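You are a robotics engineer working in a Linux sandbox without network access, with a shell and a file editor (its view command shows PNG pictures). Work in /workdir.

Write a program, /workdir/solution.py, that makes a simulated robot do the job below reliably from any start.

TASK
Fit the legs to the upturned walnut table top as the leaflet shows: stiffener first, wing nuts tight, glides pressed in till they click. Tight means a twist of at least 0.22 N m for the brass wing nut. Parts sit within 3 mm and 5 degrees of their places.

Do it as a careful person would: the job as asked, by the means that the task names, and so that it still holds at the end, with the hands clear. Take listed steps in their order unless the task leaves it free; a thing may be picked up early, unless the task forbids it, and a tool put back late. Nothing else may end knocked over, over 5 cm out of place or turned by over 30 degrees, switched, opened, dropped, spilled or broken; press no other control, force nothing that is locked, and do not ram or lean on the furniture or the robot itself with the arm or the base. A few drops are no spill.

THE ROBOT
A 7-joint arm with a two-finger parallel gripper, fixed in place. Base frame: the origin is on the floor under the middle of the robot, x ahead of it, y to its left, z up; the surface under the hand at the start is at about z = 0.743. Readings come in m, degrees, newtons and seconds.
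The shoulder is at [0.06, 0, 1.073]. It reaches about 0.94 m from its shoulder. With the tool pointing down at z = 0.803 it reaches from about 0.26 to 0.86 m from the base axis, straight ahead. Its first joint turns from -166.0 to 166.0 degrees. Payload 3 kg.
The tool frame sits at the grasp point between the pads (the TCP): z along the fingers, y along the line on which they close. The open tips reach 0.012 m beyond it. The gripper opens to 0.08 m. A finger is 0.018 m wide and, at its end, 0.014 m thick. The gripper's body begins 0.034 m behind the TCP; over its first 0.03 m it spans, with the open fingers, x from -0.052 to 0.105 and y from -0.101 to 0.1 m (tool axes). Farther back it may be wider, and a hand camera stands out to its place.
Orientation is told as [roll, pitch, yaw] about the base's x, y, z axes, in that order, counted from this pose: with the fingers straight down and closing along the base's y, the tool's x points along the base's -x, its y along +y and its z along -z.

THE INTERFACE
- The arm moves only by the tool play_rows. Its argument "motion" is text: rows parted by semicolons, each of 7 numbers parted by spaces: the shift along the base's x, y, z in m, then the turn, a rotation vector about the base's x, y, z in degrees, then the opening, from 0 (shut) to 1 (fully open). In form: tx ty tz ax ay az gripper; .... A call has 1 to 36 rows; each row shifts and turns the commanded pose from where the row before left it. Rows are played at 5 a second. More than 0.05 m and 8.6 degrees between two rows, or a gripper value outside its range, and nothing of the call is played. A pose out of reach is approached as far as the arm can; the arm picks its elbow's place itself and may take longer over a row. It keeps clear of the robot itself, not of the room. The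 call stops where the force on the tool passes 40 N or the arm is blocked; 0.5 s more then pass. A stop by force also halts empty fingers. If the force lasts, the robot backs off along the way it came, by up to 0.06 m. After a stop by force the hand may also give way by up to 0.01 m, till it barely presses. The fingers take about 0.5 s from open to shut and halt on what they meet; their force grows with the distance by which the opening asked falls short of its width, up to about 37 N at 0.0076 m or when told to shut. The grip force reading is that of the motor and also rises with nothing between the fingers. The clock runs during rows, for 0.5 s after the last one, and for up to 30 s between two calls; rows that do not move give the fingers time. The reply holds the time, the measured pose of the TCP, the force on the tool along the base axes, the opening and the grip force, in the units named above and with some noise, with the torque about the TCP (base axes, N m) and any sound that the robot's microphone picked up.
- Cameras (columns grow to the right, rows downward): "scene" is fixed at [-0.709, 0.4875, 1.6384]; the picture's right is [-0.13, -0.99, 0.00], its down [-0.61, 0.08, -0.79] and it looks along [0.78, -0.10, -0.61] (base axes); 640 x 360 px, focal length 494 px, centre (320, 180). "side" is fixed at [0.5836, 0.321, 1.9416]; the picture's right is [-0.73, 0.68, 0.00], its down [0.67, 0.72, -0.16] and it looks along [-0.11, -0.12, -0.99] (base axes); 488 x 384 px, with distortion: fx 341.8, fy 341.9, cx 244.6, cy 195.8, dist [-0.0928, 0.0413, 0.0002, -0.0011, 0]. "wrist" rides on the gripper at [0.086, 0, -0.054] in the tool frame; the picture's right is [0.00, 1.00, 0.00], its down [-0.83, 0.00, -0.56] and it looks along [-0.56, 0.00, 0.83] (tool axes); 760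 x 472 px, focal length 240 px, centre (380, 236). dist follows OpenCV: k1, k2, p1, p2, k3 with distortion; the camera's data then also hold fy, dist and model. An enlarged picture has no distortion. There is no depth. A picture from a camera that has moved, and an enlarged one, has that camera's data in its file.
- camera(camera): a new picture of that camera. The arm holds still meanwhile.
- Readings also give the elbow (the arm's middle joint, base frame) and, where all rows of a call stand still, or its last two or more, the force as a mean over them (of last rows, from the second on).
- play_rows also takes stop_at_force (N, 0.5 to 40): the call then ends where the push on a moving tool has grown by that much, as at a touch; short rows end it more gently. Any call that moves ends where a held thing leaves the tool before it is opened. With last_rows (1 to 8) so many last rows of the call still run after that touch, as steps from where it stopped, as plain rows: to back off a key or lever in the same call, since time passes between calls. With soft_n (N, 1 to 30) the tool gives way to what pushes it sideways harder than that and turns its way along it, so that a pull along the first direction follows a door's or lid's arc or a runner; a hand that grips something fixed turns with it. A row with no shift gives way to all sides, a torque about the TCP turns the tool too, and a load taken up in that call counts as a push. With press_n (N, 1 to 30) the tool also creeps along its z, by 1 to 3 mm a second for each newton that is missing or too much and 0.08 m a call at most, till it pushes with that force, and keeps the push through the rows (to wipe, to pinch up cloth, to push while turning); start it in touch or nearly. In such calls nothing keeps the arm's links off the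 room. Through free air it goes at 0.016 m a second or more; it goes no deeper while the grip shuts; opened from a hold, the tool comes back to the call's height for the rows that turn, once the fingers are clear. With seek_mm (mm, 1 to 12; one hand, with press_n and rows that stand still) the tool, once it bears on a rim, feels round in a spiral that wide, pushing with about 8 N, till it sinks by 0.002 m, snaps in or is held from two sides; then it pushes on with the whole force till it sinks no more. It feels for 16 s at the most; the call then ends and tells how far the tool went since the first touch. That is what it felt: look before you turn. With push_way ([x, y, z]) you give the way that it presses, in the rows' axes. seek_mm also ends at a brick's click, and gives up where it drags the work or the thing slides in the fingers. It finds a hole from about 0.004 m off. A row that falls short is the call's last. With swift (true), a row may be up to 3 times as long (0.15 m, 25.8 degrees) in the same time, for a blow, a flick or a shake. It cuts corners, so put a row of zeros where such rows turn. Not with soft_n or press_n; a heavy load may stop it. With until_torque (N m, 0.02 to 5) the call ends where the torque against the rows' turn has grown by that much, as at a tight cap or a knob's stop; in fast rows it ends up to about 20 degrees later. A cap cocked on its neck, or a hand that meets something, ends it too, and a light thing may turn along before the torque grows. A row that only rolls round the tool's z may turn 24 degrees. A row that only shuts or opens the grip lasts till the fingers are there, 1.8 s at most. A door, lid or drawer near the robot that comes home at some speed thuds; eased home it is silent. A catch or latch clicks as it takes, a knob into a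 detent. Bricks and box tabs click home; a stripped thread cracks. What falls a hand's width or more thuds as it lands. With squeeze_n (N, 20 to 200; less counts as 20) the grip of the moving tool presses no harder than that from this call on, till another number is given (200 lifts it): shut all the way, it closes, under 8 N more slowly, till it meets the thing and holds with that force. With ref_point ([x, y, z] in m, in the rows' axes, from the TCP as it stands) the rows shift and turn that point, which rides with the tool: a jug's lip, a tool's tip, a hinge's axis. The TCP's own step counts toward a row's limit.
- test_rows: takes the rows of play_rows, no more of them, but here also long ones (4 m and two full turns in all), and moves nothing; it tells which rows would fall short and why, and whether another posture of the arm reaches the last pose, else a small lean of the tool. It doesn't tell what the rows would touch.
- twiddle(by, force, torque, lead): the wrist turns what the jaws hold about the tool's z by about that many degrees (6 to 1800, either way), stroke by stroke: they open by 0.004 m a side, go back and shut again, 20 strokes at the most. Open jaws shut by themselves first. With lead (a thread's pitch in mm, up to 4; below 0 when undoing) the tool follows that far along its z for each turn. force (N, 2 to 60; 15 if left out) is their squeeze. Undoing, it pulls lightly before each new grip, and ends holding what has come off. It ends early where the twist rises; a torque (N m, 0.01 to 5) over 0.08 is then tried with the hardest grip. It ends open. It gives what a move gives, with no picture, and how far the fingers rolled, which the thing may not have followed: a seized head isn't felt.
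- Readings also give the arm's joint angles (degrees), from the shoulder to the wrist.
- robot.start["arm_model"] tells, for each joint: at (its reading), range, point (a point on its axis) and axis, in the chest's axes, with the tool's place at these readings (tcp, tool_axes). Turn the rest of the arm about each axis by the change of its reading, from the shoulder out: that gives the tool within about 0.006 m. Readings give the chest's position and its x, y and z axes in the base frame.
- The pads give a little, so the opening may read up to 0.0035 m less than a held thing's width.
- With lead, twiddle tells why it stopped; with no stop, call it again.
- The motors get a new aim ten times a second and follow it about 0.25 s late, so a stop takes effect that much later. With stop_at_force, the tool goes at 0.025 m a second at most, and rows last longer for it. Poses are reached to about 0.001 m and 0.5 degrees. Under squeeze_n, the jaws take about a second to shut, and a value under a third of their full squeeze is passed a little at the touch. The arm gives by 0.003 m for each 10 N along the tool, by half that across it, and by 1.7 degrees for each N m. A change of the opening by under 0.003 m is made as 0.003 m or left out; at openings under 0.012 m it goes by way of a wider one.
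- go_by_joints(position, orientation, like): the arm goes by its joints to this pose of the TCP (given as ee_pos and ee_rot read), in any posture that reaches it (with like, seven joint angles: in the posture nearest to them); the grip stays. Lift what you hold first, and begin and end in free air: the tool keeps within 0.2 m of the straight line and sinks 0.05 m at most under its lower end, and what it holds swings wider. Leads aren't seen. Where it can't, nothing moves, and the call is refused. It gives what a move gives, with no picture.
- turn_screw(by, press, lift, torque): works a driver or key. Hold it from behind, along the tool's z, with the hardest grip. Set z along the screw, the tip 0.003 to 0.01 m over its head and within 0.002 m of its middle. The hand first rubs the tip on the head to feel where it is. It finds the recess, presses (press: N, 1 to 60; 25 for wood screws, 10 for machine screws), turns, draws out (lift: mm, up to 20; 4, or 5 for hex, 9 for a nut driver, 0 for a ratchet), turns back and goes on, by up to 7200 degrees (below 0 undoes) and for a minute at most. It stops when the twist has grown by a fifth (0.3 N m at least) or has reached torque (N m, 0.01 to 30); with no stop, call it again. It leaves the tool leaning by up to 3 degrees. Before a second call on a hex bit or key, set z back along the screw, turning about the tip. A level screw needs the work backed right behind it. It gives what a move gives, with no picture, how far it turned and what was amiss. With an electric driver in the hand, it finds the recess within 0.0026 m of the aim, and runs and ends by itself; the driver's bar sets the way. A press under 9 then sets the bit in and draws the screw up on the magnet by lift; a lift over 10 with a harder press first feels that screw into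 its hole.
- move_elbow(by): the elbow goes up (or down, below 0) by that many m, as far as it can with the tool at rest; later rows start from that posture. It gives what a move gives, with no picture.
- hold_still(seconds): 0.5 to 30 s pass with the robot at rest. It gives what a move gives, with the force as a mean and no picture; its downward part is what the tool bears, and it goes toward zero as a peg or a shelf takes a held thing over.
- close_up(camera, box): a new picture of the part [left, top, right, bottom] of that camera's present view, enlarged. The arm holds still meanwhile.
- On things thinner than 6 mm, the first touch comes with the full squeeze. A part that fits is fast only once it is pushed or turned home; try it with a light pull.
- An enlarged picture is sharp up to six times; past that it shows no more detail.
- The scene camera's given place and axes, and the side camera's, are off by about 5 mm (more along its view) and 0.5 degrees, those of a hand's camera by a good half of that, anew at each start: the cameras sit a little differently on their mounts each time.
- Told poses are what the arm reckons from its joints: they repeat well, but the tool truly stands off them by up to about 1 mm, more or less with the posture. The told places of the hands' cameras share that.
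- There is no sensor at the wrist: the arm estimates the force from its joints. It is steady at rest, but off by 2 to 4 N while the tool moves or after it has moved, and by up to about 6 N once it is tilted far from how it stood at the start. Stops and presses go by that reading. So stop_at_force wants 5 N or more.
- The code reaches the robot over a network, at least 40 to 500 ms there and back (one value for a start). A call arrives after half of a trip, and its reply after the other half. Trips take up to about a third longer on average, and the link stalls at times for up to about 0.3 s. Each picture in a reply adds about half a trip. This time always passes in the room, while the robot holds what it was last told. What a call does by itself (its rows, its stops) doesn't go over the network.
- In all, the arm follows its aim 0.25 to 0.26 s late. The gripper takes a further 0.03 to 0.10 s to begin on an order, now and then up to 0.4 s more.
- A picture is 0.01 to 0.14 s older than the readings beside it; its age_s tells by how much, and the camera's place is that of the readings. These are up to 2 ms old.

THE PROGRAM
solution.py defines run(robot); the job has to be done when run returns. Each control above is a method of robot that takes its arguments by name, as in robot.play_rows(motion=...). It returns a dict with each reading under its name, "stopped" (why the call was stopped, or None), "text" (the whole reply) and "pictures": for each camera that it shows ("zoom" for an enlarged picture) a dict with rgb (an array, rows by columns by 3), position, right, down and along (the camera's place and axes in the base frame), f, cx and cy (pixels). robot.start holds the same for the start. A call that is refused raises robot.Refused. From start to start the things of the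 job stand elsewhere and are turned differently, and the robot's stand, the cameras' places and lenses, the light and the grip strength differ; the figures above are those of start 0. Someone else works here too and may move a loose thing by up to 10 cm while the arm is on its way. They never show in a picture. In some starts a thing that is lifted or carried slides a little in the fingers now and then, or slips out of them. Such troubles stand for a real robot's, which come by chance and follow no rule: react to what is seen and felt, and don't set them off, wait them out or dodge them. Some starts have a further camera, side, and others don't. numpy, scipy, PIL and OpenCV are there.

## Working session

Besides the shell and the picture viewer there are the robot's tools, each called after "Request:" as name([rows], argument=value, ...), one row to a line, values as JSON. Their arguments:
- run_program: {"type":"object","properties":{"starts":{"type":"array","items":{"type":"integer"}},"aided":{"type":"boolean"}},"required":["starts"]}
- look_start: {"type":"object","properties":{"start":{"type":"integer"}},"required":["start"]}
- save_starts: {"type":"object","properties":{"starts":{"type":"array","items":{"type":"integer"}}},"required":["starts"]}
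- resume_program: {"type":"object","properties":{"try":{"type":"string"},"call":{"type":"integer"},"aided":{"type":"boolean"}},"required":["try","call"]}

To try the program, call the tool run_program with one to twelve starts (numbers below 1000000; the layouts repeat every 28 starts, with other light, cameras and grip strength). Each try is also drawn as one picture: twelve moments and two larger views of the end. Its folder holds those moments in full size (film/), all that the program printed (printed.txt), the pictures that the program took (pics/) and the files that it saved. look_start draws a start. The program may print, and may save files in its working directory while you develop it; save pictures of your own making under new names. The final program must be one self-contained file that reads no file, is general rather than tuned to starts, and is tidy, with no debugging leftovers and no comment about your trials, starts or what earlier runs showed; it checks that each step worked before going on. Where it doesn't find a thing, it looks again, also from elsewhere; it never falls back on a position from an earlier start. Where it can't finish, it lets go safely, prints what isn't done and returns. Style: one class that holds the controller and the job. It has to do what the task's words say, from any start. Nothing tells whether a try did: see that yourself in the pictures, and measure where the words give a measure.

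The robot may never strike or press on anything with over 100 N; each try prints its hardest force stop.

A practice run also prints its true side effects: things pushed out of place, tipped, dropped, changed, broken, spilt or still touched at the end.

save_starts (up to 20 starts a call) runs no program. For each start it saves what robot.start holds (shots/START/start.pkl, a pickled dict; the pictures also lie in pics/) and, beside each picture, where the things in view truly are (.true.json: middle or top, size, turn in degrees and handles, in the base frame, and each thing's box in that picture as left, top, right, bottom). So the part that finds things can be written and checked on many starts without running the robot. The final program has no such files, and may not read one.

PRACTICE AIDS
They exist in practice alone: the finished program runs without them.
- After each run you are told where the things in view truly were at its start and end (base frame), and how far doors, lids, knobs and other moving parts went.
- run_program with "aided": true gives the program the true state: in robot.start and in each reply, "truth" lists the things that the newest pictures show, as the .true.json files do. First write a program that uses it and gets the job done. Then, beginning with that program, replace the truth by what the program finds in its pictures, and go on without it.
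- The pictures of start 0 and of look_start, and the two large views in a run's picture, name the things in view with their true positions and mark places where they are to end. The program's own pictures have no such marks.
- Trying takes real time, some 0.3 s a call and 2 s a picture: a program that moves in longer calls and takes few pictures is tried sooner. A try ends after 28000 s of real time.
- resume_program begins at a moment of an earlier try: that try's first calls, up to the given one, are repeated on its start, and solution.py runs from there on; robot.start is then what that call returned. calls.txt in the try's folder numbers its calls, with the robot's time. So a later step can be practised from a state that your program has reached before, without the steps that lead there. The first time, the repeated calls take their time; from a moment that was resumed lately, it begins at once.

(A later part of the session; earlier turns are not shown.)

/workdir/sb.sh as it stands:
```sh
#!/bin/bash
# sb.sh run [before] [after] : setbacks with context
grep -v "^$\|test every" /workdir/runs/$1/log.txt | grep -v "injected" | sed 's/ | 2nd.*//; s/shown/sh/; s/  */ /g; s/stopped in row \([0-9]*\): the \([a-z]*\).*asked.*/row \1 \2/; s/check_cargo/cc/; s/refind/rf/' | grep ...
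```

```bash
cd /workdir; cat src/job.py | sed -n 1,460p
```

```text
# ---------------------------------------------------------------- the controller and the job

MOUNT = pose((0.0861, 0, -0.0543), turn(Y, -34.216) @ turn(Z, 90))
PLAIN_LENS = Record(f=240.0, centre=np.array([380.0, 236.0]))
TOUCH, NUDGE, PRESSES, TWIST, STROKE_OPENING = 8, 12, (26, 34), 0.42, 0.052

# Where the hand stands to look over the bench: x and y in the bench's axes, and its yaw off their y.
STATIONS = [(0.0, -0.16, 0), (0.36, -0.16, 0), (-0.36, -0.16, 0)]
MORE_STATIONS = [(-0.2, -0.06, 40), (-0.45, -0.03, -40), (-0.2, -0.18, -70), (0.2, -0.18, 70), (0.45, -0.03, 40),
                 (0.2, -0.06, -40), (0.0, -0.03, 130)]

# What is enlarged to line a part up with its seat.
LANDMARKS = {**{kind: [CORNERS[kind]] for kind in SMALL},
             "stiffener": [corners_of((side * 0.06, -0.045, 0), (side * 0.155, 0.045, 0.02)) for side in (-1, 1)],
             "frame": [CORNERS["frame"], *(corners_of((-0.025, side * 0.02, 0), (0.025, side * 0.06, 0.02))
                                           for side in (-1, 1))]}

# How a part may have slid (m), swung, sagged and spun (degrees) between the fingers.
SLIPS = {"stiffener": ((0,), range(-20, 21), (0,), (0,)),
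         "frame": ((0, 0.014, 0.028), range(-78, 79, 3), range(-8, 9, 2), (0,)),
         **{kind: ((0,), range(-45, 46, 3), (0,), range(-18, 19, 9) if kind == "nut" else (0,)) for kind in SMALL}}


class Setback(Exception):
    """A step did not work out and has to be tried again."""


class TableFitter:
    def __init__(self, robot):
        self.robot, self.reading = robot, robot.start
        self.aim, self.opening, self.mount = self.hand, self.width, MOUNT
        self.things, self.seats, self.shunned, self.last_seen = [], seats_in_order(), [], {}
        self.walnut, self.plane, self.outline = None, None, np.zeros((0, 2))
        self.cargo, self.held, self.held_width = None, None, 0.0

    # ------------------------------------------------------------ what is known

    @property
    def hand(self):
        attitude = Rotation.from_euler("xyz", self.reading["ee_rot"], degrees=True).as_matrix()
        return pose(self.reading["ee_pos"], attitude @ FINGERS_DOWN)

    @property
    def width(self):
        return self.reading["gripper_width"]

    @property
    def top(self):
        return self.things[0].place

    @property
    def bench(self):
        return self.top[2, 3] - TOP_HEIGHT

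    def all_of(self, *kinds):
        return [thing for thing in self.things if thing.kind in kinds]

    def loose(self, *kinds):
        taken = [self.cargo, *(seat.part for seat in self.seats)]
        return [thing for thing in self.all_of(*kinds) if not any(thing is other for other in taken)]

    def missing(self, *kinds):
        return sum(COUNTS.get(kind, 1) - len(self.all_of(kind)) for kind in kinds)

    def note(self, kind, place):
        self.things.append(Record(kind=kind, place=place, origins=[]))

    def forget(self, thing):
        """Give up a thing's pose; from now on things of its kind may lie anyhow."""
        self.things = [other for other in self.things if other is not thing]
        self.last_seen[thing.kind] = middle_of(thing)

    def lies_on_top(self, thing):
        return thing is not self.cargo and np.all(np.abs(apply(inverse(self.top), middle_of(thing))[:2]) < (0.2, 0.145))

    def shift_top(self, place):
        """Take note that the top has moved to this place, with all that lies on it."""
        change = place @ inverse(self.top)
        for thing in list(filter(self.lies_on_top, self.things)):
            thing.place = change @ thing.place

    def host_of(self, seat):
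        return seat.host.part if seat.host else self.things[0]

    def place_of(self, seat):
        return self.host_of(seat).place @ seat.place

    def lies_in(self, thing, seat):
        sideways, upward = misfit(thing.kind, thing.place, self.place_of(seat))
        return sideways < 0.006 and -0.003 < upward < ENTRIES[seat.kind].rest + 0.0025

    def chart(self, without=None, ends=True, more=()):
        """The heights of all that stands on the bench; past the bench's ends there may be walls."""
        standing = [thing for thing in (*self.things, *more) if thing is not self.cargo and thing is not without]
        clouds = [apply(thing.place, SKINS[thing.kind]) for thing in standing]
        if ends and len(self.outline):
            clouds.append(apply(self.plane, [(x, y, 0.6) for y in np.arange(-0.3, 0.45, CELL) for x in
                                             (self.outline[:, 0].min() - 0.045, self.outline[:, 0].max() + 0.045)]))
        return chart_of(clouds, self.bench, self.shunned)

    # ------------------------------------------------------------ moving

    def rows_through(self, way):
        rows, aim = [], self.aim
        for target in way:
            change = change_between(aim, target)
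            change = np.r_[change[:3].round(4), change[3:].round(1)]
            aim = nudged(aim, change)
            rows.append(" ".join(f"{value:.4f}" for value in (*change, min(1.0, self.opening / OPEN))))
        return "; ".join(rows), aim

    def play(self, way, **options):
        """Take the hand through these poses; tells why it was stopped, if it was."""
        for first in range(0, len(way), 36):
            motion, self.aim = self.rows_through(way[first:first + 36])
            self.reading = self.robot.play_rows(motion=motion, **options)
            stopped, gap = self.reading["stopped"], change_between(self.aim, self.hand)
            if not stopped and (np.linalg.norm(gap[:3]) > 0.008 or np.linalg.norm(gap[3:]) > 5):
                stopped = "the arm has fallen short"
            if stopped or "press_n" in options:
                self.aim = self.hand
            if self.cargo:
                self.cargo.place = self.hand @ self.held
                if self.width < 0.001 or "left the tool" in (stopped or ""):
                    self.forget(self.cargo)
                    self.cargo = None
                    raise Setback("the part has slipped out of the fingers")
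            if stopped:
                return stopped
        return None

    def follow(self, way, **options):
        """Take the hand through poses that should be free; a stop that wasn't asked for is a setback."""
        stopped = self.play(way, **options)
        if stopped and "asked" not in stopped:
            self.shunned.append(way[-1])
            raise Setback(stopped)

    def move(self, target, step=0.02, **options):
        return self.play(way_between(self.aim, target, step) + [target], **options)

    def rise(self, height, step=0.01):
        return self.move(shifted(self.aim, height * Z), step)

    def lower(self, target, step=0.002):
        """Go down to the target gently, ending at a touch; tells how far above it the hand has stayed."""
        self.move(target, step, stop_at_force=TOUCH)
        return self.hand[2, 3] - target[2, 3]

    def grip(self, opening):
        self.opening = opening
        self.play([self.aim] * 2)

    def resync(self):
        """In free air, take a lasting gap between the commanded and the measured pose into account."""
        gap = change_between(self.aim, self.hand)
        gap[:3] *= np.abs(gap[:3]) > 0.00055
        gap[3:] *= np.abs(gap[3:]) > 0.4
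        self.aim = nudged(self.aim, gap)
        return gap.any()

    def settle(self, target):
        """Come down on a pose in free air, more exactly than a plain move does."""
        for _ in range(4):
            self.follow(way_between(self.aim, shifted(target, 0.004 * Z), 0.01) + [target] * 3)
            if not self.resync():
                break

    def travel(self, target, onward=None):
        """Go over everything on the bench to the target, if the arm reaches it and onward; parts are carried low."""
        chart = self.chart(ends=False)
        skin = finger_skin(max(self.width, self.opening))
        if self.cargo:
            part = apply(self.held, SKINS[self.cargo.kind][::5])
            skin = np.vstack([skin, part + 0.08 * np.linalg.norm(part[:, :2], axis=1)[:, None] * Z])
        hands = [self.aim, *map(clear_of_shoulder, way_between(self.aim, target, 0.012, 4.0)), target]
        needed, steps = [lifted_clear(chart, hand, skin)[2, 3] for hand in hands], np.arange(len(hands))
        slope = 0.009 if self.cargo else 0.0
        heights = (needed - slope * np.maximum(0, np.abs(steps[:, None] - steps) - 2)).max(axis=1)
        up, *across, over = (shifted(hand, (height - hand[2, 3]) * Z) for hand, height in zip(hands, heights))
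        way = [up, up, *across[1:-1:2], over, over, over, target, target, target]
        self.check_reach([up, *across[5::8], over, target] + [onward] * (onward is not None))
        self.follow([hand for start, end in zip([self.aim, *way], way) for hand in way_between(start, end, 0.035)])
        self.resync()

    def stand_at(self, hand):
        """Open the fingers and go to look from this pose, or from as much higher as there is room."""
        self.opening = OPEN
        self.travel(lifted_clear(self.chart(), clear_of_shoulder(hand), finger_skin(OPEN)))

    def stand_over(self, kind, place):
        """Go to where a part at this pose is seen best."""
        self.stand_at(best_press(self.chart(), place[:3, 3] + 0.08 * Z) if kind in SMALL else side_on(place))

    def station(self, x, y, yaw):
        return hand_at(apply(self.plane, (x, y, 0.29)), heading(self.plane[:3, 1]) + yaw)

    def unwind(self):
        """Bring the elbow back over the arm, high above the bench, if it has drifted sideways."""
        if abs(self.reading["joint angles"][2]) < 28:
            return
        way = heading(self.top[:3, 3] - SHOULDER)
        spot = SHOULDER + 0.56 * toward(way)
        try:
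            self.travel(hand_at(spot, way))
        except Setback:
            self.rise(spot[2] - self.aim[2, 3], 0.02)
        with suppress(self.robot.Refused):
            self.reading = self.robot.go_by_joints(position=spot.tolist(), orientation=[0, 0, way],
                                                   like=[way, 0, 0, 116, 0, 62, 0])
            self.aim = self.hand

    def check_reach(self, way):
        if "fall short" in self.robot.test_rows(motion=self.rows_through(way)[0])["text"]:
            self.shunned.append(way[-1])
            raise Setback("the arm doesn't reach there")

    # ------------------------------------------------------------ looking

    def wrist_view(self, picture):
        view = view_of(picture)
        view.hand, view.camera = self.hand, self.hand @ self.mount
        view.blinds = placed(inverse(self.mount), hand_solids(self.width))
        return view

    def look(self, points=None):
        """A picture from the wrist camera, enlarged round these points if there are any."""
        if points is None:
            return self.wrist_view(self.robot.camera(camera="wrist")["pictures"]["wrist"])
        size = 2 * PLAIN_LENS.centre
        spots = np.clip(pixels_of(PLAIN_LENS, apply(inverse(self.hand @ self.mount), points)), 0, size)
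        half = np.clip((np.ptp(spots, axis=0) / size).max() * 0.6 + 0.015, 1 / 12, 0.5) * size
        middle = np.clip((spots.min(axis=0) + spots.max(axis=0)) / 2, half, size - half)
        frame = np.r_[middle - half, middle + half].round().astype(int).tolist()
        return self.wrist_view(self.robot.close_up(camera="wrist", box=frame)["pictures"]["zoom"])

    def masked(self, view, without=None, *kinds):
        """The view together with the known things, of these kinds if any are named, that may hide something in it."""
        solids = [solid for thing in (self.all_of(*kinds) if kinds else self.things) if thing is not without
                  for solid in placed(inverse(view.camera) @ thing.place, SHAPES[thing.kind].solids)]
        return Record(**{**vars(view), "blinds": view.blinds + solids})

    def best_of(self, view, fits):
        """Of several fits, the one that agrees best with the view's edges and colours; None if none does well."""
        for fit in fits:
            fit.merit = fit.support * (fit.support > 0.5)
            if fit.kind in COUNTS:
                match = colour_match(view, fit.kind, fit.place, self.walnut)
                sound = (match.shown > 0.12 and fit.support > 0.58 and match.overlap + 2 * fit.support > 1.65
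                         and (fit.kind in SMALL or match.overlap > 0.25))
                fit.merit = sound * (fit.support + match.overlap / 2)
        return max((fit for fit in fits if fit.merit), key=lambda fit: fit.merit, default=None)

    def locate(self, kind, views, groups, reach, step):
        """The pose of the top, the holder or the leaflet near a guess from one of the groups, or None."""
        fit = self.best_of(views[0], [fit for guesses in groups for fit in
                                      fits_of(views, kind, guesses, reach, step, (step, step, 0.001, 0, 0, 4), 2)])
        return fit and fit.place

    def resting_guesses(self, kind, attitudes, view, blob):
        """The ways in which a part may lie on the surfaces that the line of sight to a blob meets."""
        eye, spot = view.camera[:3, 3], blob[:3, 3]
        beds = {round(self.bench + height, 4) for height in (0, RIDGE_HEIGHT * (kind == "washer"))}
        for thing in self.all_of("top", "holder", "frame") if kind in SMALL else self.all_of("top"):
            beds |= {round(solid.corners[:, 2].max() + 0.001 * (thing.kind == "top"), 4)
                     for solid in placed(thing.place, SHAPES[thing.kind].solids)
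                     if solid.bears and hidden(eye + 1.3 * (spot - eye)[None], eye, [solid], -0.008)[0]}
        guesses = []
        for bed, (rotation, period) in product(beds, attitudes):
            height = apply(resting(kind, rotation, spot, bed), CENTRES[kind])[2]
            centre = eye + (spot - eye) * (height - eye[2]) / (spot[2] - eye[2])
            yaws = range(0, period, 12) if kind in SMALL else heading(blob[:3, 0]) + np.arange(-4.5, 5, 1.5)
            lengthwise = blob[:3, int(kind == "frame")]
            guesses += [resting(kind, turn(Z, yaw) @ rotation, centre + shift * lengthwise, bed)
                        for yaw in yaws for shift in ((0,) if kind in SMALL else (-0.05, 0, 0.05))]
        return guesses

    def askew_fits(self, kind, plain, blob, hints, without):
        """Fits of a part that may have fallen over, or onto the edge of something."""
        view, small = self.masked(plain, without), kind in SMALL
        if kind in ASKEW:
            guesses = self.resting_guesses(kind, ASKEW[kind], view, blob)
        else:
            guesses = hints[:1] or fallen_frames(self.masked(plain, without, kind, "leaflet"), self.chart(ends=False),
                                                 self.plane, self.outline, self.walnut, blob[:3, 3])
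        reach, step = (0.012, 0.001) if small else (0.028 if kind in ASKEW else 0.006, 0.002)
        fits = fits_of([view], kind, guesses, reach, step, (2 * step, 2 * step, 2 * step, 5, 5, 6), 8)
        matches = [colour_match(view, kind, fit.place, self.walnut) for fit in fits]
        return [fit for fit, match in zip(fits, matches) if match.overlap > 0.5
                and (small or match.shown > 0.5 and fit.support > 0.66) and not buried(view, fit)]

    def identify(self, kinds, blob, hints=(), without=None):
        """Enlarge a spot and find which of these kinds of part lies there, and how; None if none does."""
        small, fallen = kinds[0] in SMALL, [kind for kind in kinds if kind in self.last_seen]
        spot = blob[:3, 3] + corners_of((-0.024,) * 3, (0.024,) * 3) if small else apply(blob, CORNERS[kinds[0]])
        plain = self.look(None if "frame" in fallen and not hints else spot)
        view = self.masked(plain, without)
        reach, step, slack = (0.012, 0.001, (0.0007, 1.5, 1.5, 6)) if small else (0.028, 0.002, (0.0003, 0.2, 0.2, 3))
        fits = [fit for kind in kinds for fit in
                fits_of([view], kind, self.resting_guesses(kind, RESTS[kind], view, blob), reach, step,
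                        (step, step, *slack), 6) if not buried(view, fit)]
        if "stiffener" in kinds:
            hints = [*hints, *poses_in("stiffener", self.place_of(self.seats[0]))]
        if hints:
            fits += fits_of([view], kinds[0], hints, 0.004, 0.0007, (step, step, *slack), 3)
        for kind in fallen:
            if max((fit.support for fit in fits), default=0) < 0.8:
                fits += self.askew_fits(kind, plain, blob, hints, without)
        others = [middle_of(thing) for thing in self.all_of(*kinds) if thing is not without]
        return self.best_of(view, [fit for fit in fits if all(np.linalg.norm(middle_of(fit) - other) > 0.012
                                                              for other in others)])

    def refind(self, thing, seat=None):
        """Measure anew how a thing lies, maybe in a seat at this pose; forgets it if it is no longer there."""
        blob = pose(middle_of(thing), thing.place[:3, :3]) if thing.kind in SMALL else shifted(thing.place, 0.005 * Z)
        hints = [thing.place, *(() if seat is None else poses_in(thing.kind, seat))]
        fit = self.identify([thing.kind], blob, hints, thing)
        if fit:
            thing.place = fit.place
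        else:
            self.forget(thing)
        return bool(fit)

    def scan(self, view):
        """Check the loose parts nearby against a picture, and look in it for those that are missing."""
        for thing in self.loose(*COUNTS):
            match = colour_match(self.masked(view, thing), thing.kind, thing.place, self.walnut)
            nearby = np.linalg.norm(middle_of(thing) - view.camera[:3, 3]) < 0.42
            if nearby and match.shown > 0.6 and match.overlap < (0.35 if thing.kind == "glide" else 0.45):
                self.refind(thing)
        if self.missing("leaflet"):
            self.find_leaflet([view])
        for kinds in (["frame"], ["stiffener"], ["nut"], ["washer", "glide"]):
            for sought in filter(self.missing, kinds):
                blobs = blobs_of(sought, self.masked(view), self.plane, self.outline, self.walnut,
                                 self.last_seen.get(sought))
                for blob in blobs[:self.missing(*kinds) + 1 + (sought in self.last_seen)]:
                    fit = self.missing(sought) and self.identify(kinds, blob)
                    if fit and self.missing(fit.kind):
                        self.note(fit.kind, fit.place)
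        self.find_holder()

    def find_leaflet(self, views):
        views = [self.masked(view) for view in views]
        groups = [[self.top @ level((x, 0.24, -TOP_HEIGHT), yaw) for yaw in range(-30, 31, 2)]
                  for x in (-0.2, -0.1, 0, 0.1, 0.2)]
        place = self.locate("leaflet", views, groups, 0.07, 0.005)
        if place is not None and colour_match(views[0], "leaflet", place, self.walnut).overlap > 0.5:
            self.note("leaflet", place)

    def find_holder(self):
        """The holder has the bench's colour, so it is sought under the washers that lie on its ridge."""
        washers = np.array([thing.place[:3, 3] for thing in self.loose("washer")
                            if abs(thing.place[2, 3] - self.bench - RIDGE_HEIGHT) < 0.003]).reshape(-1, 3)
        for holder in self.all_of("holder"):
            if np.any(np.abs(apply(inverse(holder.place), washers)[:, :2] - (0.028, 0)) > (0.012, 0.125)):
                self.forget(holder)
        if not self.missing("holder") or not len(washers):
            return
        middle = washers.mean(axis=0)
        yaws = range(0, 360, 3)
        if len(washers) > 1:
            yaws = heading(washers[-1] - washers[0]) + np.array([-91, -90, -89, 89, 90, 91])
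        guesses = [level((*middle[:2], self.bench), yaw) @ pose((-0.028, y, 0))
                   for yaw in yaws for y in np.arange(-0.09, 0.1, 0.03)]
        view = self.look(np.vstack([apply(guess, CORNERS["holder"]) for guess in guesses]))
        place = self.locate("holder", [self.masked(view)], [guesses], 0.006, 0.0015)
        if place is not None:
            self.note("holder", place)

    def survey(self, *kinds):
        """Look over the bench from one station after another till nothing of these kinds is missing."""
        stations = sorted(STATIONS, key=lambda spot: np.linalg.norm((self.station(*spot) - self.aim)[:3, 3]))
        for x, y, yaw in stations + MORE_STATIONS:
            if not self.missing(*kinds):
                break
            try:
                self.stand_at(self.station(x, y, yaw))
            except Setback:
                continue
            view = self.look()
            if not yaw:
                corners = np.vstack([self.outline, bench_outline(self.masked(view), self.plane, self.walnut)])
                self.outline = corners[ConvexHull(corners).vertices] if len(corners) > 2 else corners
            self.scan(view)

    def find_top(self, guesses):
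        """Look down on each guess in turn, and then all round, till the top is in view."""
        around = [pose(SHOULDER + 0.55 * toward(yaw)) for yaw in (0, 45, 90, -45, -90)]
        self.rise(max(0.0, BENCH + 0.36 - self.aim[2, 3]), 0.025)
        for guess in guesses + around:
            way = (guess[:3, 3] - SHOULDER) * (1, 1, 0)
            spot = SHOULDER + unit(way) * np.clip(np.linalg.norm(way) - 0.1, 0.38, 0.6)
            self.move(hand_at((*spot[:2], BENCH + 0.36), heading(way)), 0.035)
            self.play([self.aim])
            view = self.look()
            rough = top_guesses([view])[0]
            place = self.locate("top", [view], [[spun(rough, yaw) for yaw in range(-15, 16, 2)]], 0.06, 0.004)
            if place is not None:
                colours, shown = floor_plan(view, place, (0.19, 0.13), 0.004)
                self.walnut = np.median(colours[shown], axis=0)
                return spun(place, 180 * (place[:3, 1] @ way < 0)), view
        raise Setback("the table top is nowhere to be seen")

    def moved_to(self, thing, view):
        """The pose of the top or the leaflet as a view shows it, or the known one if it doesn't."""
        view = self.masked(view, thing)
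        near = fit_pose([view], thing.kind, thing.place, (0.001, 0.001, 0, 0, 0, 0.3), (3, 2, 2))
        far = fits_of([view], thing.kind, [spun(thing.place, yaw) for yaw in range(-30, 31, 2)], 0.1, 0.004,
                      (0.004, 0.004, 0, 0, 0, 2), 2)
        near.support += 0.05
        return (self.best_of(view, [near, *far]) or thing).place

    def check_top(self):
        """Look whether the top and the leaflet are still where they were."""
        self.stand_at(self.station(*STATIONS[0]))
        view = self.look()
        for leaflet in self.all_of("leaflet"):
            leaflet.place = self.moved_to(leaflet, view)
        place = self.moved_to(self.things[0], view)
        if np.abs(apply(place, STUDS) - apply(self.top, STUDS)).max() > 0.003:
            self.shift_top(place)
            for thing in filter(self.lies_on_top, self.loose(*SMALL)):
                self.forget(thing)

    def inspect(self, seat):
        """Look whether a part that is missing lies in this seat."""
        place = self.place_of(seat)
        self.stand_over(seat.kind, place)
        self.note(seat.kind, place)
        self.refind(self.things[-1], place)

    def feel_top(self):
        """Touch the top with the fingertips to learn its height."""
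        spot = apply(self.top, (0, -0.06, TIP + 0.010))
        self.opening = 0.02
        self.travel(hand_at(spot, heading(spot - SHOULDER)))
        if self.lower(shifted(self.aim, -0.024 * Z), 0.0004) < 0.003:
            raise Setback("the fingers haven't met the table top")
        self.top[2, 3] = self.hand[2, 3] - TIP
        self.opening = OPEN

    def calibrate(self):
        """Find how the wrist camera sits on the hand, and the top exactly, from views all round the studs."""
        views = []
        for x, yaws in ((-0.145, (-60, 30, 120)), (0.145, (120, 30, -60))):
            spot = apply(self.top, (x, 0, 0))
            for yaw in yaws:
                self.travel(hand_at(spot + (0.125 if yaw == 30 else 0.155) * Z, heading(spot - SHOULDER) + yaw))
                views.append(self.look(spot + corners_of((-0.05, -0.05, 0), (0.05, 0.05, STUD_HEIGHT))))
                if yaw == 30:
                    views.append(self.look())

        def staged(change, view):
            camera = view.hand @ self.mount @ nudged(np.eye(4), change[6:])
            return SHAPES["top"], inverse(camera) @ nudged(self.top, change[:6])

        slack = (0.003, 0.003, 0, 0.1, 0.1, 1, 0.003, 0.003, 0.004, 0.4, 0.4, 0.4)
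        change, support = fit_edges(views, staged, slack, (30, 30, 20, 20, 12, 8, 8, 5, 3, 2, 2))
        self.mount = self.mount @ nudged(np.eye(4), change[6:])
```

```bash
cd /workdir; cat src/job.py | sed -n 461,900p
```

```text
        self.things[0].place = nudged(self.top, change[:6])
        return support > 0.7 and views[2::4]

    def get_bearings(self):
        pictures = self.robot.start["pictures"]
        place, view = self.find_top(top_guesses([view_of(pictures["scene"]), self.wrist_view(pictures["wrist"])]))
        self.things = []
        self.note("top", place)
        self.feel_top()
        views = self.calibrate() or self.calibrate()
        if not views:
            raise Setback("the wrist camera's pictures don't agree with the table top")
        self.plane = self.top @ pose((0, 0.08, 0.01 - TOP_HEIGHT))
        self.find_leaflet([Record(**{**vars(each), "camera": each.hand @ self.mount}) for each in (view, *views)])
        self.survey(*COUNTS, "leaflet", "holder")

    def check_cargo(self, views):
        """Measure how the held part sits between the fingers; tells whether it could be made out."""
        thing, pivot = self.cargo, self.hand @ pose(rotation=turn(X, 90))
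        views = [self.masked(view, thing) for view in views]
        bar = thing.kind == "stiffener"
        slack = (0.001 * (not bar), 0.001, 0.0003, 1.5, 1.5, 3)
        fits = [fit_pose(views, thing.kind, thing.place, (0, 0, 0.0003, 0, 1.5, 0) if bar else slack,
                         (20, 12, 8, 5, 3, 2), pivot)]
        fits[0].support += 0.1
        if fits[0].support < 0.93:
            guesses = [self.hand @ pose(slide * Z, turn(Y, swing) @ turn(X, sag)) @ spun(self.held, spin)
                       for slide, swing, sag, spin in product(*SLIPS[thing.kind])]
            fits += fits_of(views, thing.kind, guesses, 0.0084, 0.0007, slack, 6, pivot)
        fit = self.best_of(views[0], fits)
        if fit:
            thing.place, self.held = fit.place, inverse(self.hand) @ fit.place
        return bool(fit)

    def close_looks(self, *places):
        """Enlarged pictures of the held part and of the poses that it is to take."""
        return [self.look(np.vstack([apply(place, points) for place in (self.cargo.place, *places)]))
                for points in LANDMARKS[self.cargo.kind]]

    # ------------------------------------------------------------ handling

    def free_drops(self, thing):
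        return drops_onto(thing, self.top, self.chart(thing), self.seats[0].done)

    def grip_for(self, thing, seat, near=None):
        """The best grip to bring a thing to that seat or, without one, to a free spot on the top; or None."""
        drops = drops_into(thing.kind, self.place_of(seat)) if seat else self.free_drops(thing)
        near, pull = (self.aim, 0.003) if near is None else (near, 0.1)
        return best_grip(thing, self.chart(), self.chart(thing), drops, near, pull)

    def drop_for(self, drops, former=None):
        """The best way to let go of the held part, keeping to a former one while that still serves."""
        chart = self.chart()
        drop = (former and best_drop(chart, self.held, self.held_width, [former])
                or best_drop(chart, self.held, self.held_width, drops(self.held)))
        if not drop:
            raise Setback("there is no room to let go of the part as it is held")
        return drop

    def approach(self, thing, seat, grip):
        """Come over a thing, looking twice on the way, and tell the grip for it as it lies now."""
        missing = self.missing(*COUNTS)
        for attempt in range(4):
            if thing.kind == "stiffener":
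                self.stand_over(thing.kind, thing.place)
            else:
                self.opening = grip.opening if attempt else OPEN
                height = 0.04 if attempt else max(0.06, self.bench + 0.15 - grip.hand[2, 3])
                self.travel(shifted(grip.hand, height * Z), grip.hand)
            if attempt:
                self.refind(thing)
            else:
                self.scan(self.look())
            if not any(thing is other for other in self.things):
                self.shunned.append(grip.hand)
                raise Setback("the part is no longer where it was")
            if self.missing(*COUNTS) > missing:
                raise Setback("another part is no longer where it was")
            former, grip = grip, self.grip_for(thing, seat, grip.hand)
            if not grip:
                raise Setback("the part can't be taken as it lies")
            if attempt and alike(former.hand, grip.hand):
                return grip
        raise Setback("the pictures disagree on how the part lies")

    def take(self, thing, seat, grip):
        grip = self.approach(thing, seat, grip)
        self.opening = grip.opening
        self.travel(shifted(grip.hand, 0.035 * Z), grip.hand)
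        self.settle(shifted(grip.hand, 0.03 * Z))
        blocked = self.lower(shifted(grip.hand, 0.004 * Z), 0.004) > 0.003
        blocked = blocked or self.lower(shifted(grip.hand, -grip.deeper * Z), 0.001) > 0.002 + grip.deeper
        if not blocked:
            self.grip(grip.pinch.width + 0.004)
            self.grip(0.0)
        if blocked or not -0.005 < self.width - grip.pinch.width < 0.002:
            self.shunned.append(grip.hand)
            self.grip(grip.opening)
            raise Setback("the fingers haven't got hold of the part")
        closing = self.hand[:3, 1]
        aside = (self.hand[:3, 3] - apply(thing.place, grip.pinch.point)) @ closing
        self.cargo, self.held_width = thing, grip.pinch.width
        thing.origins.append(thing.place)
        self.held = inverse(self.hand) @ shifted(grip.part, aside * closing)
        self.rise(0.02, 0.005)

    def release(self):
        """Open the fingers just enough, draw them off and tell what they held."""
        thing, self.cargo = self.cargo, None
        self.grip(self.held_width + 0.007)
        self.rise(0.03, 0.006)
        self.opening = OPEN
        self.rise(0.03)
        if thing.kind in ("stiffener", "glide"):
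            self.stand_over(thing.kind, thing.place)
        return thing

    def set_down(self):
        """Put the held part on a free spot of the top or, failing that, back where it lay."""
        def drops(held):
            return [*free(held), Record(place=self.cargo.origins[-1], least=0.0005, most=0.014, cost=45.0)]

        free = self.free_drops(self.cargo)
        if self.cargo.kind == "frame" and tilt_of(self.cargo.place) > 45:
            self.rise(0.07)
            self.check_cargo(self.close_looks())
        drop = self.drop_for(drops)
        self.travel(shifted(drop.place, 0.035 * Z) @ inverse(self.held), drop.place @ inverse(self.held))
        if self.check_cargo(self.close_looks()):
            drop = self.drop_for(drops, drop)
            self.travel(shifted(drop.place, (drop.height + 0.012) * Z) @ inverse(self.held))
        self.lower(shifted(drop.place, drop.height * Z) @ inverse(self.held), 0.0015)
        self.shunned.append(self.aim)
        if not self.refind(self.release()):
            raise Setback("the part hasn't stayed where it was set down")

    def shifts_for(self, thing):
        """The shifts by which a part might be slid to a freer place, none of them towards the bench's edge."""
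        def inland(shift):
            spot = apply(inverse(self.plane), middle_of(thing) + shift)[:2]
            return cv2.pointPolygonTest(np.float32(self.outline), spot.tolist(), True)

        if thing.kind in SMALL:
            ways = product((0.04, 0.1), heading(self.top[:3, 0]) + np.arange(0, 360, 15))
        else:
            ways = product((0.04, 0.08, 0.13, 0.2), heading(thing.place[:3, 0]) + np.arange(0, 360, 90))
        shifts = [length * toward(yaw) for length, yaw in ways]
        return [shift for shift in shifts if inland(shift) > min(0.04, inland(0) - 0.003)]

    def easing_for(self, thing):
        """How a part can be made easier to take without lifting it; or None."""
        if thing.kind == "stiffener" and tilt_of(thing.place) < 1.5 and not self.lies_on_top(thing):
            return best_drag(thing, self.chart(), self.chart(thing), self.shifts_for(thing))
        return best_tipping(thing, self.chart(thing))

    def push(self, thing, way):
        """Push or drag a part that can't be taken as it lies; it has to be found anew afterwards."""
        self.opening = way.opening
        self.travel(shifted(way.start, 0.03 * Z), way.start)
        self.shunned.append(way.start)
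        if self.lower(way.start) < 0.004:
            self.grip(way.squeezed)
            self.move(way.end, 0.002, stop_at_force=NUDGE)
            self.grip(way.opening)
            self.move(shifted(self.aim, 0.2 * (way.start - self.aim)[:3, 3] * bool(way.squeezed)))
        self.forget(thing)
        raise Setback(f"a {thing.kind} had to be pushed")

    def sighted(self, host, views, least):
        """A fit of the top or a frame close to its known pose, if the views give it that much support."""
        views = sorted((self.masked(view, host) for view in views),
                       key=lambda view: -in_sight(SHAPES[host.kind], inverse(view.camera) @ host.place, view).sum())
        slack = (0.0007, 0.0007, 0.0002, 0, 0, 0.1)
        near = fit_pose(views, host.kind, host.place, slack, (10, 7, 5, 3, 2))
        near.support += 0.06
        far = fits_of(views, host.kind, [host.place], 0.006, 0.0005, slack, 1)
        fit = max([near, *far], key=lambda fit: fit.support)
        return fit if fit.support > least else None

    def line_up(self, seat):
        """Hold the part over its seat and measure both in the same pictures; tells the drop."""
        drops, host, drop = drops_into(seat.kind, self.place_of(seat)), self.host_of(seat), None
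        for _ in range(4):
            drop = self.drop_for(drops, drop)
            hand = drop.place @ inverse(self.held)
            self.travel(hovering(self.chart(), seat.kind, hand), shifted(hand, drop.height * Z))
            views = self.close_looks(drop.place)
            if not self.check_cargo(views):
                raise Setback("the held part can't be made out")
            if seat.kind == "frame" and inverse(self.held)[2, 3] > LEG_HEIGHT - 0.014:
                raise Setback("the frame is sliding out of the fingers")
            drop = self.drop_for(drops, drop)
            change = change_between(hand, drop.place @ inverse(self.held))
            if np.linalg.norm(change[:3]) < 0.006 and np.linalg.norm(change[3:]) < 5:
                break
        fit = self.sighted(host, views, 0.45) or self.sighted(host, [self.look()], 0.3)
        if not fit:
            raise Setback("the seat isn't to be seen under the part")
        drop.place = fit.place @ inverse(host.place) @ drop.place
        shift = (fit.place - host.place)[:3, 3] * (1, 1, 0)
        if seat.host:
            host.place = shifted(host.place, shift)
        elif np.linalg.norm(shift) > 0.0025:
            self.shift_top(shifted(self.top, shift))
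        return drop

    def insert(self, seat):
        """Lower the held part into its seat, and let go once it is seen to have entered."""
        way = ENTRIES[seat.kind]
        for aside in (0 * X, 0 * X, *(0.001 * toward(yaw) for yaw in (0, 120, 240))):
            drop = self.line_up(seat)
            hand = shifted(drop.place, aside) @ inverse(self.held)
            self.settle(shifted(hand, (way.entry + 0.004) * Z))
            height = drop.height + self.lower(shifted(hand, drop.height * Z), 0.0015)
            if seat.kind in SMALL and height > way.entry - 0.0025:
                self.play([self.aim] * 2, press_n=TOUCH, seek_mm=3, push_way=[0, 0, -1])
            self.check_cargo(self.close_looks())
            sideways, upward = misfit(seat.kind, self.cargo.place, drop.place)
            if sideways < 0.003 and upward < min(drop.height + 0.004, way.entry - 0.0008):
                break
            self.rise(0.015, 0.005)
        else:
            raise Setback("the part doesn't go into its seat")
        yaw = heading(self.top[:3, :3].T @ self.cargo.place[:3, 0])
        rested = drop.place @ level((0, 0, way.rest), yaw - heading(self.top[:3, :3].T @ drop.place[:3, 0]))
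        thing = self.release()
        thing.place = rested
        if not (self.refind(thing, drop.place) and self.lies_in(thing, seat)):
            raise Setback("the part isn't in its seat")

    # ------------------------------------------------------------ fastening

    def check_seated(self, seat):
        """Back off, look at the part in this seat and tell how far it still stands above its place."""
        thing, home = seat.part, self.place_of(seat)
        self.rise(0.025)
        self.opening = OPEN
        self.rise(0.03)
        if not (self.refind(thing, pose((*thing.place[:2, 3], home[2, 3]))) and self.lies_in(thing, seat)):
            seat.part = None
            raise Setback(f"the {seat.kind} is no longer in its seat")
        return thing.place[2, 3] - home[2, 3]

    def spin(self, nut, orbit):
        """Run a wing nut down its stud by pushing its wings round with one finger; tells whether it resisted."""
        first = np.argmin([abs(wrap(point.bearing - heading(nut.place[:3, 1]), 180)) for point in orbit])
        hands = [point.hand for point in orbit[first:] + orbit[:first]]
        self.opening = OPEN
        self.travel(shifted(hands[0], 0.025 * Z), hands[0])
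        self.lower(hands[0], 0.004)
        return bool(self.play((hands[1:] + hands[:1]) * 7, stop_at_force=NUDGE))

    def swing(self, nut, lean, first, last, **options):
        """Turn the hand round a nut from one yaw to another."""
        yaws = np.linspace(first, last, int(abs(last - first) / 7.5) + 2)
        way = [turning_hand(nut.place[:3, 3], yaw, lean) for yaw in yaws]
        self.follow(way_between(self.aim, way[0]) + way[1:] + way[-1:], **options)

    def twist(self):
        """The torque with which the shut fingers turn the nut clockwise."""
        return self.reading["torque"][2]

    def wrench(self, nut, lane, start):
        """Turn a gripped wing nut along a lane; tells whether it resisted with the full twist."""
        twists = [self.twist()]
        if twists[0] < TWIST:
            self.swing(nut, lane.lean, start, lane.last, until_torque=0.3)
            twists = [self.twist()]
        yaw = start + wrap(heading(-self.aim[:3, 0]) - start + 170) - 170
        while twists[-1] < TWIST + 0.15 and (len(twists) < 2 or np.mean(twists[-2:]) < TWIST):
            if yaw < lane.last - 3:
                return False
            step = 2 if twists[-1] > 0.15 else 3
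            self.swing(nut, lane.lean, yaw, yaw - step)
            twists, yaw = twists + [self.twist()], yaw - step
        return True

    def stroke(self, nut):
        """Grip a wing nut, turn it as far as the hand has room and let go; tells whether it is tight."""
        lanes = lanes_at(self.chart(nut), nut.place[:3, 3])
        if not lanes:
            self.shunned.clear()
            raise Setback("the hand has no room to turn the wing nut")
        lane, start = best_stroke(lanes, heading(nut.place[:3, 0]))
        hand = turning_hand(nut.place[:3, 3], start, lane.lean)
        self.opening = STROKE_OPENING
        self.travel(shifted(hand, 0.025 * Z), hand)
        self.settle(hand)
        self.grip(0.0)
        try:
            return self.width > 0.01 and self.wrench(nut, lane, start)
        finally:
            self.grip(STROKE_OPENING)

    def tighten(self, seat):
        """Turn a wing nut till it sits on its washer and resists with the full twist."""
        nut, resisted = seat.part, False
        gap = nut.place[2, 3] - self.place_of(seat)[2, 3]
        for _ in range(20):
            self.unwind()
            orbit = gap > 0.0022 and not resisted and best_orbit(self.chart(nut), nut.place[:3, 3] - gap * Z)
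            resisted, tight = (self.spin(nut, orbit), False) if orbit else (False, self.stroke(nut))
            gap = self.check_seated(seat)
            if tight and gap < 0.003:
                return
        raise Setback("the wing nut doesn't get tight")

    def press(self, seat):
        """Press a glide home with the shut fingers."""
        hand = best_press(self.chart(seat.part), apply(seat.part.place, (0, 0, 0.021)))
        self.opening = 0.0
        self.travel(shifted(hand, 0.012 * Z), shifted(hand, -0.003 * Z))
        for force in PRESSES:
            self.move(shifted(hand, 0.002 * Z), 0.004)
            self.move(shifted(hand, -0.022 * Z), 0.001, stop_at_force=force)
            clicked = "snap" in str(self.reading.get("heard"))
            if clicked:
                break
        if self.check_seated(seat) > 0.0017 and not clicked:
            raise Setback("the glide hasn't clicked home")

    # ------------------------------------------------------------ the job

    def in_the_way(self, seat):
        """The loose parts that lie on a seat."""
        skin = apply(self.place_of(seat), SKINS[seat.kind])
        return [thing for thing in self.loose(*COUNTS)
                if depth_in(chart_of([apply(thing.place, SKINS[thing.kind])], self.bench, []), skin, NEAR) > 0.001]

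    def shut_in(self, seat):
        """The small parts that could no longer be taken once the frames are on, if this seat is a frame's."""
        frames = [Record(kind="frame", place=self.place_of(other)) for other in self.seats if other.kind == "frame"]
        return [thing for thing in self.loose(*SMALL) if seat.kind == "frame"
                and distance_to(Record(kind="frame", place=self.place_of(seat)), thing.place[:3, 3]) < 0.3
                and not grips_on(thing, self.chart(more=frames), self.chart(thing, more=frames))]

    def fetch(self, seat):
        """Bring a part into this seat or, while that can't be done, move whatever helps towards it."""
        blockers, spot = self.in_the_way(seat), self.place_of(seat)[:3, 3]
        wanted = blockers or sorted(self.loose(seat.kind), key=lambda part: distance_to(part, spot))
        fitting = [thing for thing in wanted if thing.kind == seat.kind and len(blockers) < 2
                   and (thing.kind != "frame" or tilt_of(thing.place) < 25)]
        awkward = [thing for thing in wanted if blockers or len(thing.origins) < 2 or tilt_of(thing.place) > 5]
        gaps = [(min(distance_to(thing, point) for point in (spot, *map(middle_of, wanted))), thing)
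                for thing in self.loose(*COUNTS) if thing.kind != seat.kind and len(thing.origins) < 2]
        neighbours = [thing for gap, thing in sorted(gaps, key=lambda entry: entry[0]) if gap < 0.1]
        for things, goal in ((self.shut_in(seat), None), (fitting, seat), (awkward, None), (neighbours, None)):
            for thing in things:
                way = things is awkward and self.easing_for(thing)
                if way:
                    return self.push(thing, way)
                grip = self.grip_for(thing, goal)
                if grip:
                    self.take(thing, goal, grip)
                    return self.insert(seat) if goal else self.set_down()
        for thing in wanted:
            way = thing.kind != "frame" and best_sweep(thing, self.chart(), self.chart(thing), self.shifts_for(thing))
            if way:
                return self.push(thing, way)
        for thing in wanted:
            self.forget(thing)
        raise Setback(f"the hand can't get at the {wanted[0].kind}")

    def advance(self, seat):
        """Do the next thing that a seat needs."""
        self.unwind()
        if not seat.part:
            seat.part = next((thing for thing in self.loose(seat.kind) if self.lies_in(thing, seat)), None)
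        if seat.part:
            if seat.kind == "frame":
                seat.part.place = spun(seat.part.place, 180 * (seat.part.place[:3, 0] @ self.top[:3, 0] < 0))
            elif seat.kind == "nut":
                self.tighten(seat)
            elif seat.kind == "glide":
                self.press(seat)
            seat.done = True
        elif not self.loose(seat.kind):
            raise Setback(f"no {seat.kind} is to be seen")
        else:
            self.fetch(seat)

    def recover(self):
        """After a setback: put down what is held, get clear, and look for what is missing."""
        if self.cargo:
            self.unwind()
            self.set_down()
        self.rise(max(0.02, self.bench + 0.12 - self.aim[2, 3]))
        self.grip(OPEN)
        self.scan(self.look())
        self.unwind()
        self.check_top()
        seat = next(seat for seat in self.seats if not seat.done)
        if self.missing(seat.kind) and not seat.part:
            self.inspect(seat)
        self.survey(*COUNTS)

    def persist(self, step, finished):
        """Repeat a step, recovering from its setbacks, till it is finished; tells whether it got there."""
        troubled, setbacks = False, []
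        for _ in range(24):
            try:
                if troubled and self.outline.size:
                    self.recover()
                troubled = False
                step()
            except (Setback, self.robot.Refused) as setback:
                print("Setback:", setback)
                troubled, setbacks = True, setbacks + [str(setback)]
            if finished() or len(setbacks) > 5 and len(set(setbacks[-6:])) == 1:
                break
        return bool(finished())

    def work(self):
        ready = self.persist(self.get_bearings, lambda: self.outline.size)
        for seat in self.seats:
            ready = ready and self.persist(lambda: self.advance(seat), lambda: seat.done)
        with suppress(Setback):
            if self.cargo:
                self.lower(shifted(self.aim, (self.bench - self.aim[2, 3]) * Z))
                self.release()
        self.rise(max(0.0, BENCH + 0.28 - self.aim[2, 3]))
        undone = [seat.kind for seat in self.seats if not seat.done]
        print("Not done: " + ", ".join(undone) if undone else "The legs are fitted.")
```

```bash
cd /workdir; ls runs | tail -14; for s in 70 72 73 92; do echo "=== $s"; ./sb.sh 062_start$s 8 4; done
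```

```text
060_start56
061_start64
062_start68
062_start69
062_start70
062_start71
062_start72
062_start73
062_start74
062_start75
062_start76
062_start77
062_start84
062_start92
=== 70
=== 72
326 rf nut OK [-145.1 39.8 14.1] yaw -138 tilt 0.3 sup 0.93 sh 0.64 ovl 0.88
326 misfit 0.3 up 8.1
326 >> tighten nut t=673
332 STOP pos [333.3 510.7 799.7] F [-1.1 -0.4 0.9] Tz -0.07 w 0.08 row 2 force
335 rf nut OK [-146. 38.7 4.9] yaw -149 tilt 0.5 sup 0.94 sh 0.25 ovl 0.85
338 unwind [ 30. 28.2 31.9 120.1 -24.3 38. -131.5] [ 39.9 2.1 13.5 115.8 -0.6 62.2 0.5]
346 STOP pos [291.1 543. 793.3] F [-3.5 3.6 1.6] Tz 0.2 w 0.0308 row 4 torque
372 STOP pos [300. 542.7 796.3] F [ 2. -1.1 1.3] Tz 0.01 w 0.0 stopped in row 3: the held thing left the tool; the commanded pose is no
373 SETBACK in tighten stopped in row 3: the held thing left the tool; the commanded pose is now the measured one
373 >> recover t=814
379 check_top leaflet OK [ 17.1 226.6 -30.3] yaw 9 tilt 0.0 sup 1.05 sh 0.32 ovl 0.78
379 check_top top OK [ 3.7 -7.5 -0. ] yaw 1 tilt 0.0 sup 0.88 sh 0.95 ovl 0.74
379 TOP shifted [-2.73 -7.92 0. 0. -0. 1.01]
=== 73
167 rf washer OK [-143.8 -40.1 5.4] yaw 45 tilt 0.3 sup 0.98 sh 0.60 ovl 0.88
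167 misfit 1.2 up 1.4
167 MOVE washer [-351.9 29.9 -4.9] yaw 45 tilt 0.1 seat lean 10 cost 3.8 w 0.024 [0. 0. 0.]
167 >> take washer washer t=335
173 rf washer OK [-351.7 30.3 -4.7] yaw 45 tilt 0.6 sup 0.92 sh 1.00 ovl 0.81
181 shut pos [105.8 645.6 773.3] F [-1.51 -0.3 1.57] Tz 0.2 w 0.0228 
182 >> insert washer t=359
185 cc washer OK slip [ 0.2 -0.12 -0.54 -1.46 0.47 -0.46] sup 1.08 sh 1.00 ovl 0.58
185 SETBACK in line_up there is no room to let go of the part as it is held
185 >> recover t=366
185 >> set_down t=366
188 cc washer OK slip [ 0.19 0. -0.09 -0.32 0.32 -0.08] sup 1.06 sh 1.00 ovl 0.39
195 rf washer OK [ 0.5 105.5 0.4] yaw 45 tilt 0.2 sup 0.97 sh 1.00 ovl 0.83
--
367 STOP pos [257.7 505. 792.2] F [-2.2 2.5 -0.7] Tz 0.11 w 0.0349 row 6 torque
369 stroke lean -32 lag 65 room 24 T [0.1 0.11 0.72] w 0.0351
372 rf nut OK [-144.4 39.3 7.5] yaw -160 tilt 0.8 sup 0.96 sh 0.72 ovl 0.94
375 unwind [ 17. 36.4 59.6 135.4 66.7 -17.6 -98.3] [ 34.8 2.3 19.4 115.5 -1.1 62.5 0.7]
375 MOVE nut [374.2 -81.2 -31.2] yaw -146 tilt 0.2 seat lean 0 cost 1.2 w 0.016 [0. 0. 0.01]
375 >> take nut nut t=778
381 rf nut NO [372.8 -90.9 -23. ] yaw 177 tilt 90.0 sup 0.00 sh 1.00 ovl 0.00
381 forget nut [374.2 -81.2 -31.2] yaw -146 tilt 0.2
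381 SETBACK in take the part is no longer where it was
381 >> recover t=788
385 scan nut OK [301. -29.9 -30.9] yaw 44 tilt 0.2 sup 0.84 sh 1.00 ovl 0.96
388 check_top leaflet OK [ 31.9 246.3 -30.5] yaw -7 tilt 0.0 sup 1.05 sh 0.39 ovl 0.76
388 check_top top OK [ 0.3 -0.4 -0. ] yaw -0 tilt 0.0 sup 0.92 sh 0.95 ovl 0.70
=== 92
109 cc stiffener OK slip [-0.52 0.14 -0.6 -0.07 -1.57 -0.04] sup 0.84 sh 0.70 ovl 0.77
109 misfit 2.0 up 16.9
114 cc stiffener OK slip [ 0.1 -0.2 0.7 0.26 0.33 -0.11] sup 0.88 sh 0.70 ovl 0.52
114 host top [ 0.67 -0.6 0.19 -0. -0. 0.01] sup 0.84
116 STOP pos [470.7 374.3 790.5] F [-0.2 -0.3 1.4] Tz 0.05 w 0.0138 row 4 force
116 lower off [-0.2 0.21 4.22 0.05 0.12 0.2 ] F [-0.2 -0.3 1.4]
118 cc stiffener OK slip [ 0. 0. -0. -0. 0. 0.01] sup 0.92 sh 0.70 ovl 0.59
118 misfit 1.5 up 15.4
119 SETBACK in insert the part doesn't go into its seat
119 >> recover t=224
119 >> set_down t=224
123 cc stiffener OK slip [ 0. 0.01 0. -0. -0. 0.01] sup 0.90 sh 0.70 ovl 0.53
132 rf stiffener OK [ 0.8 -105.2 0.4] yaw -180 tilt 0.0 sup 0.89 sh 1.00 ovl 0.70
```

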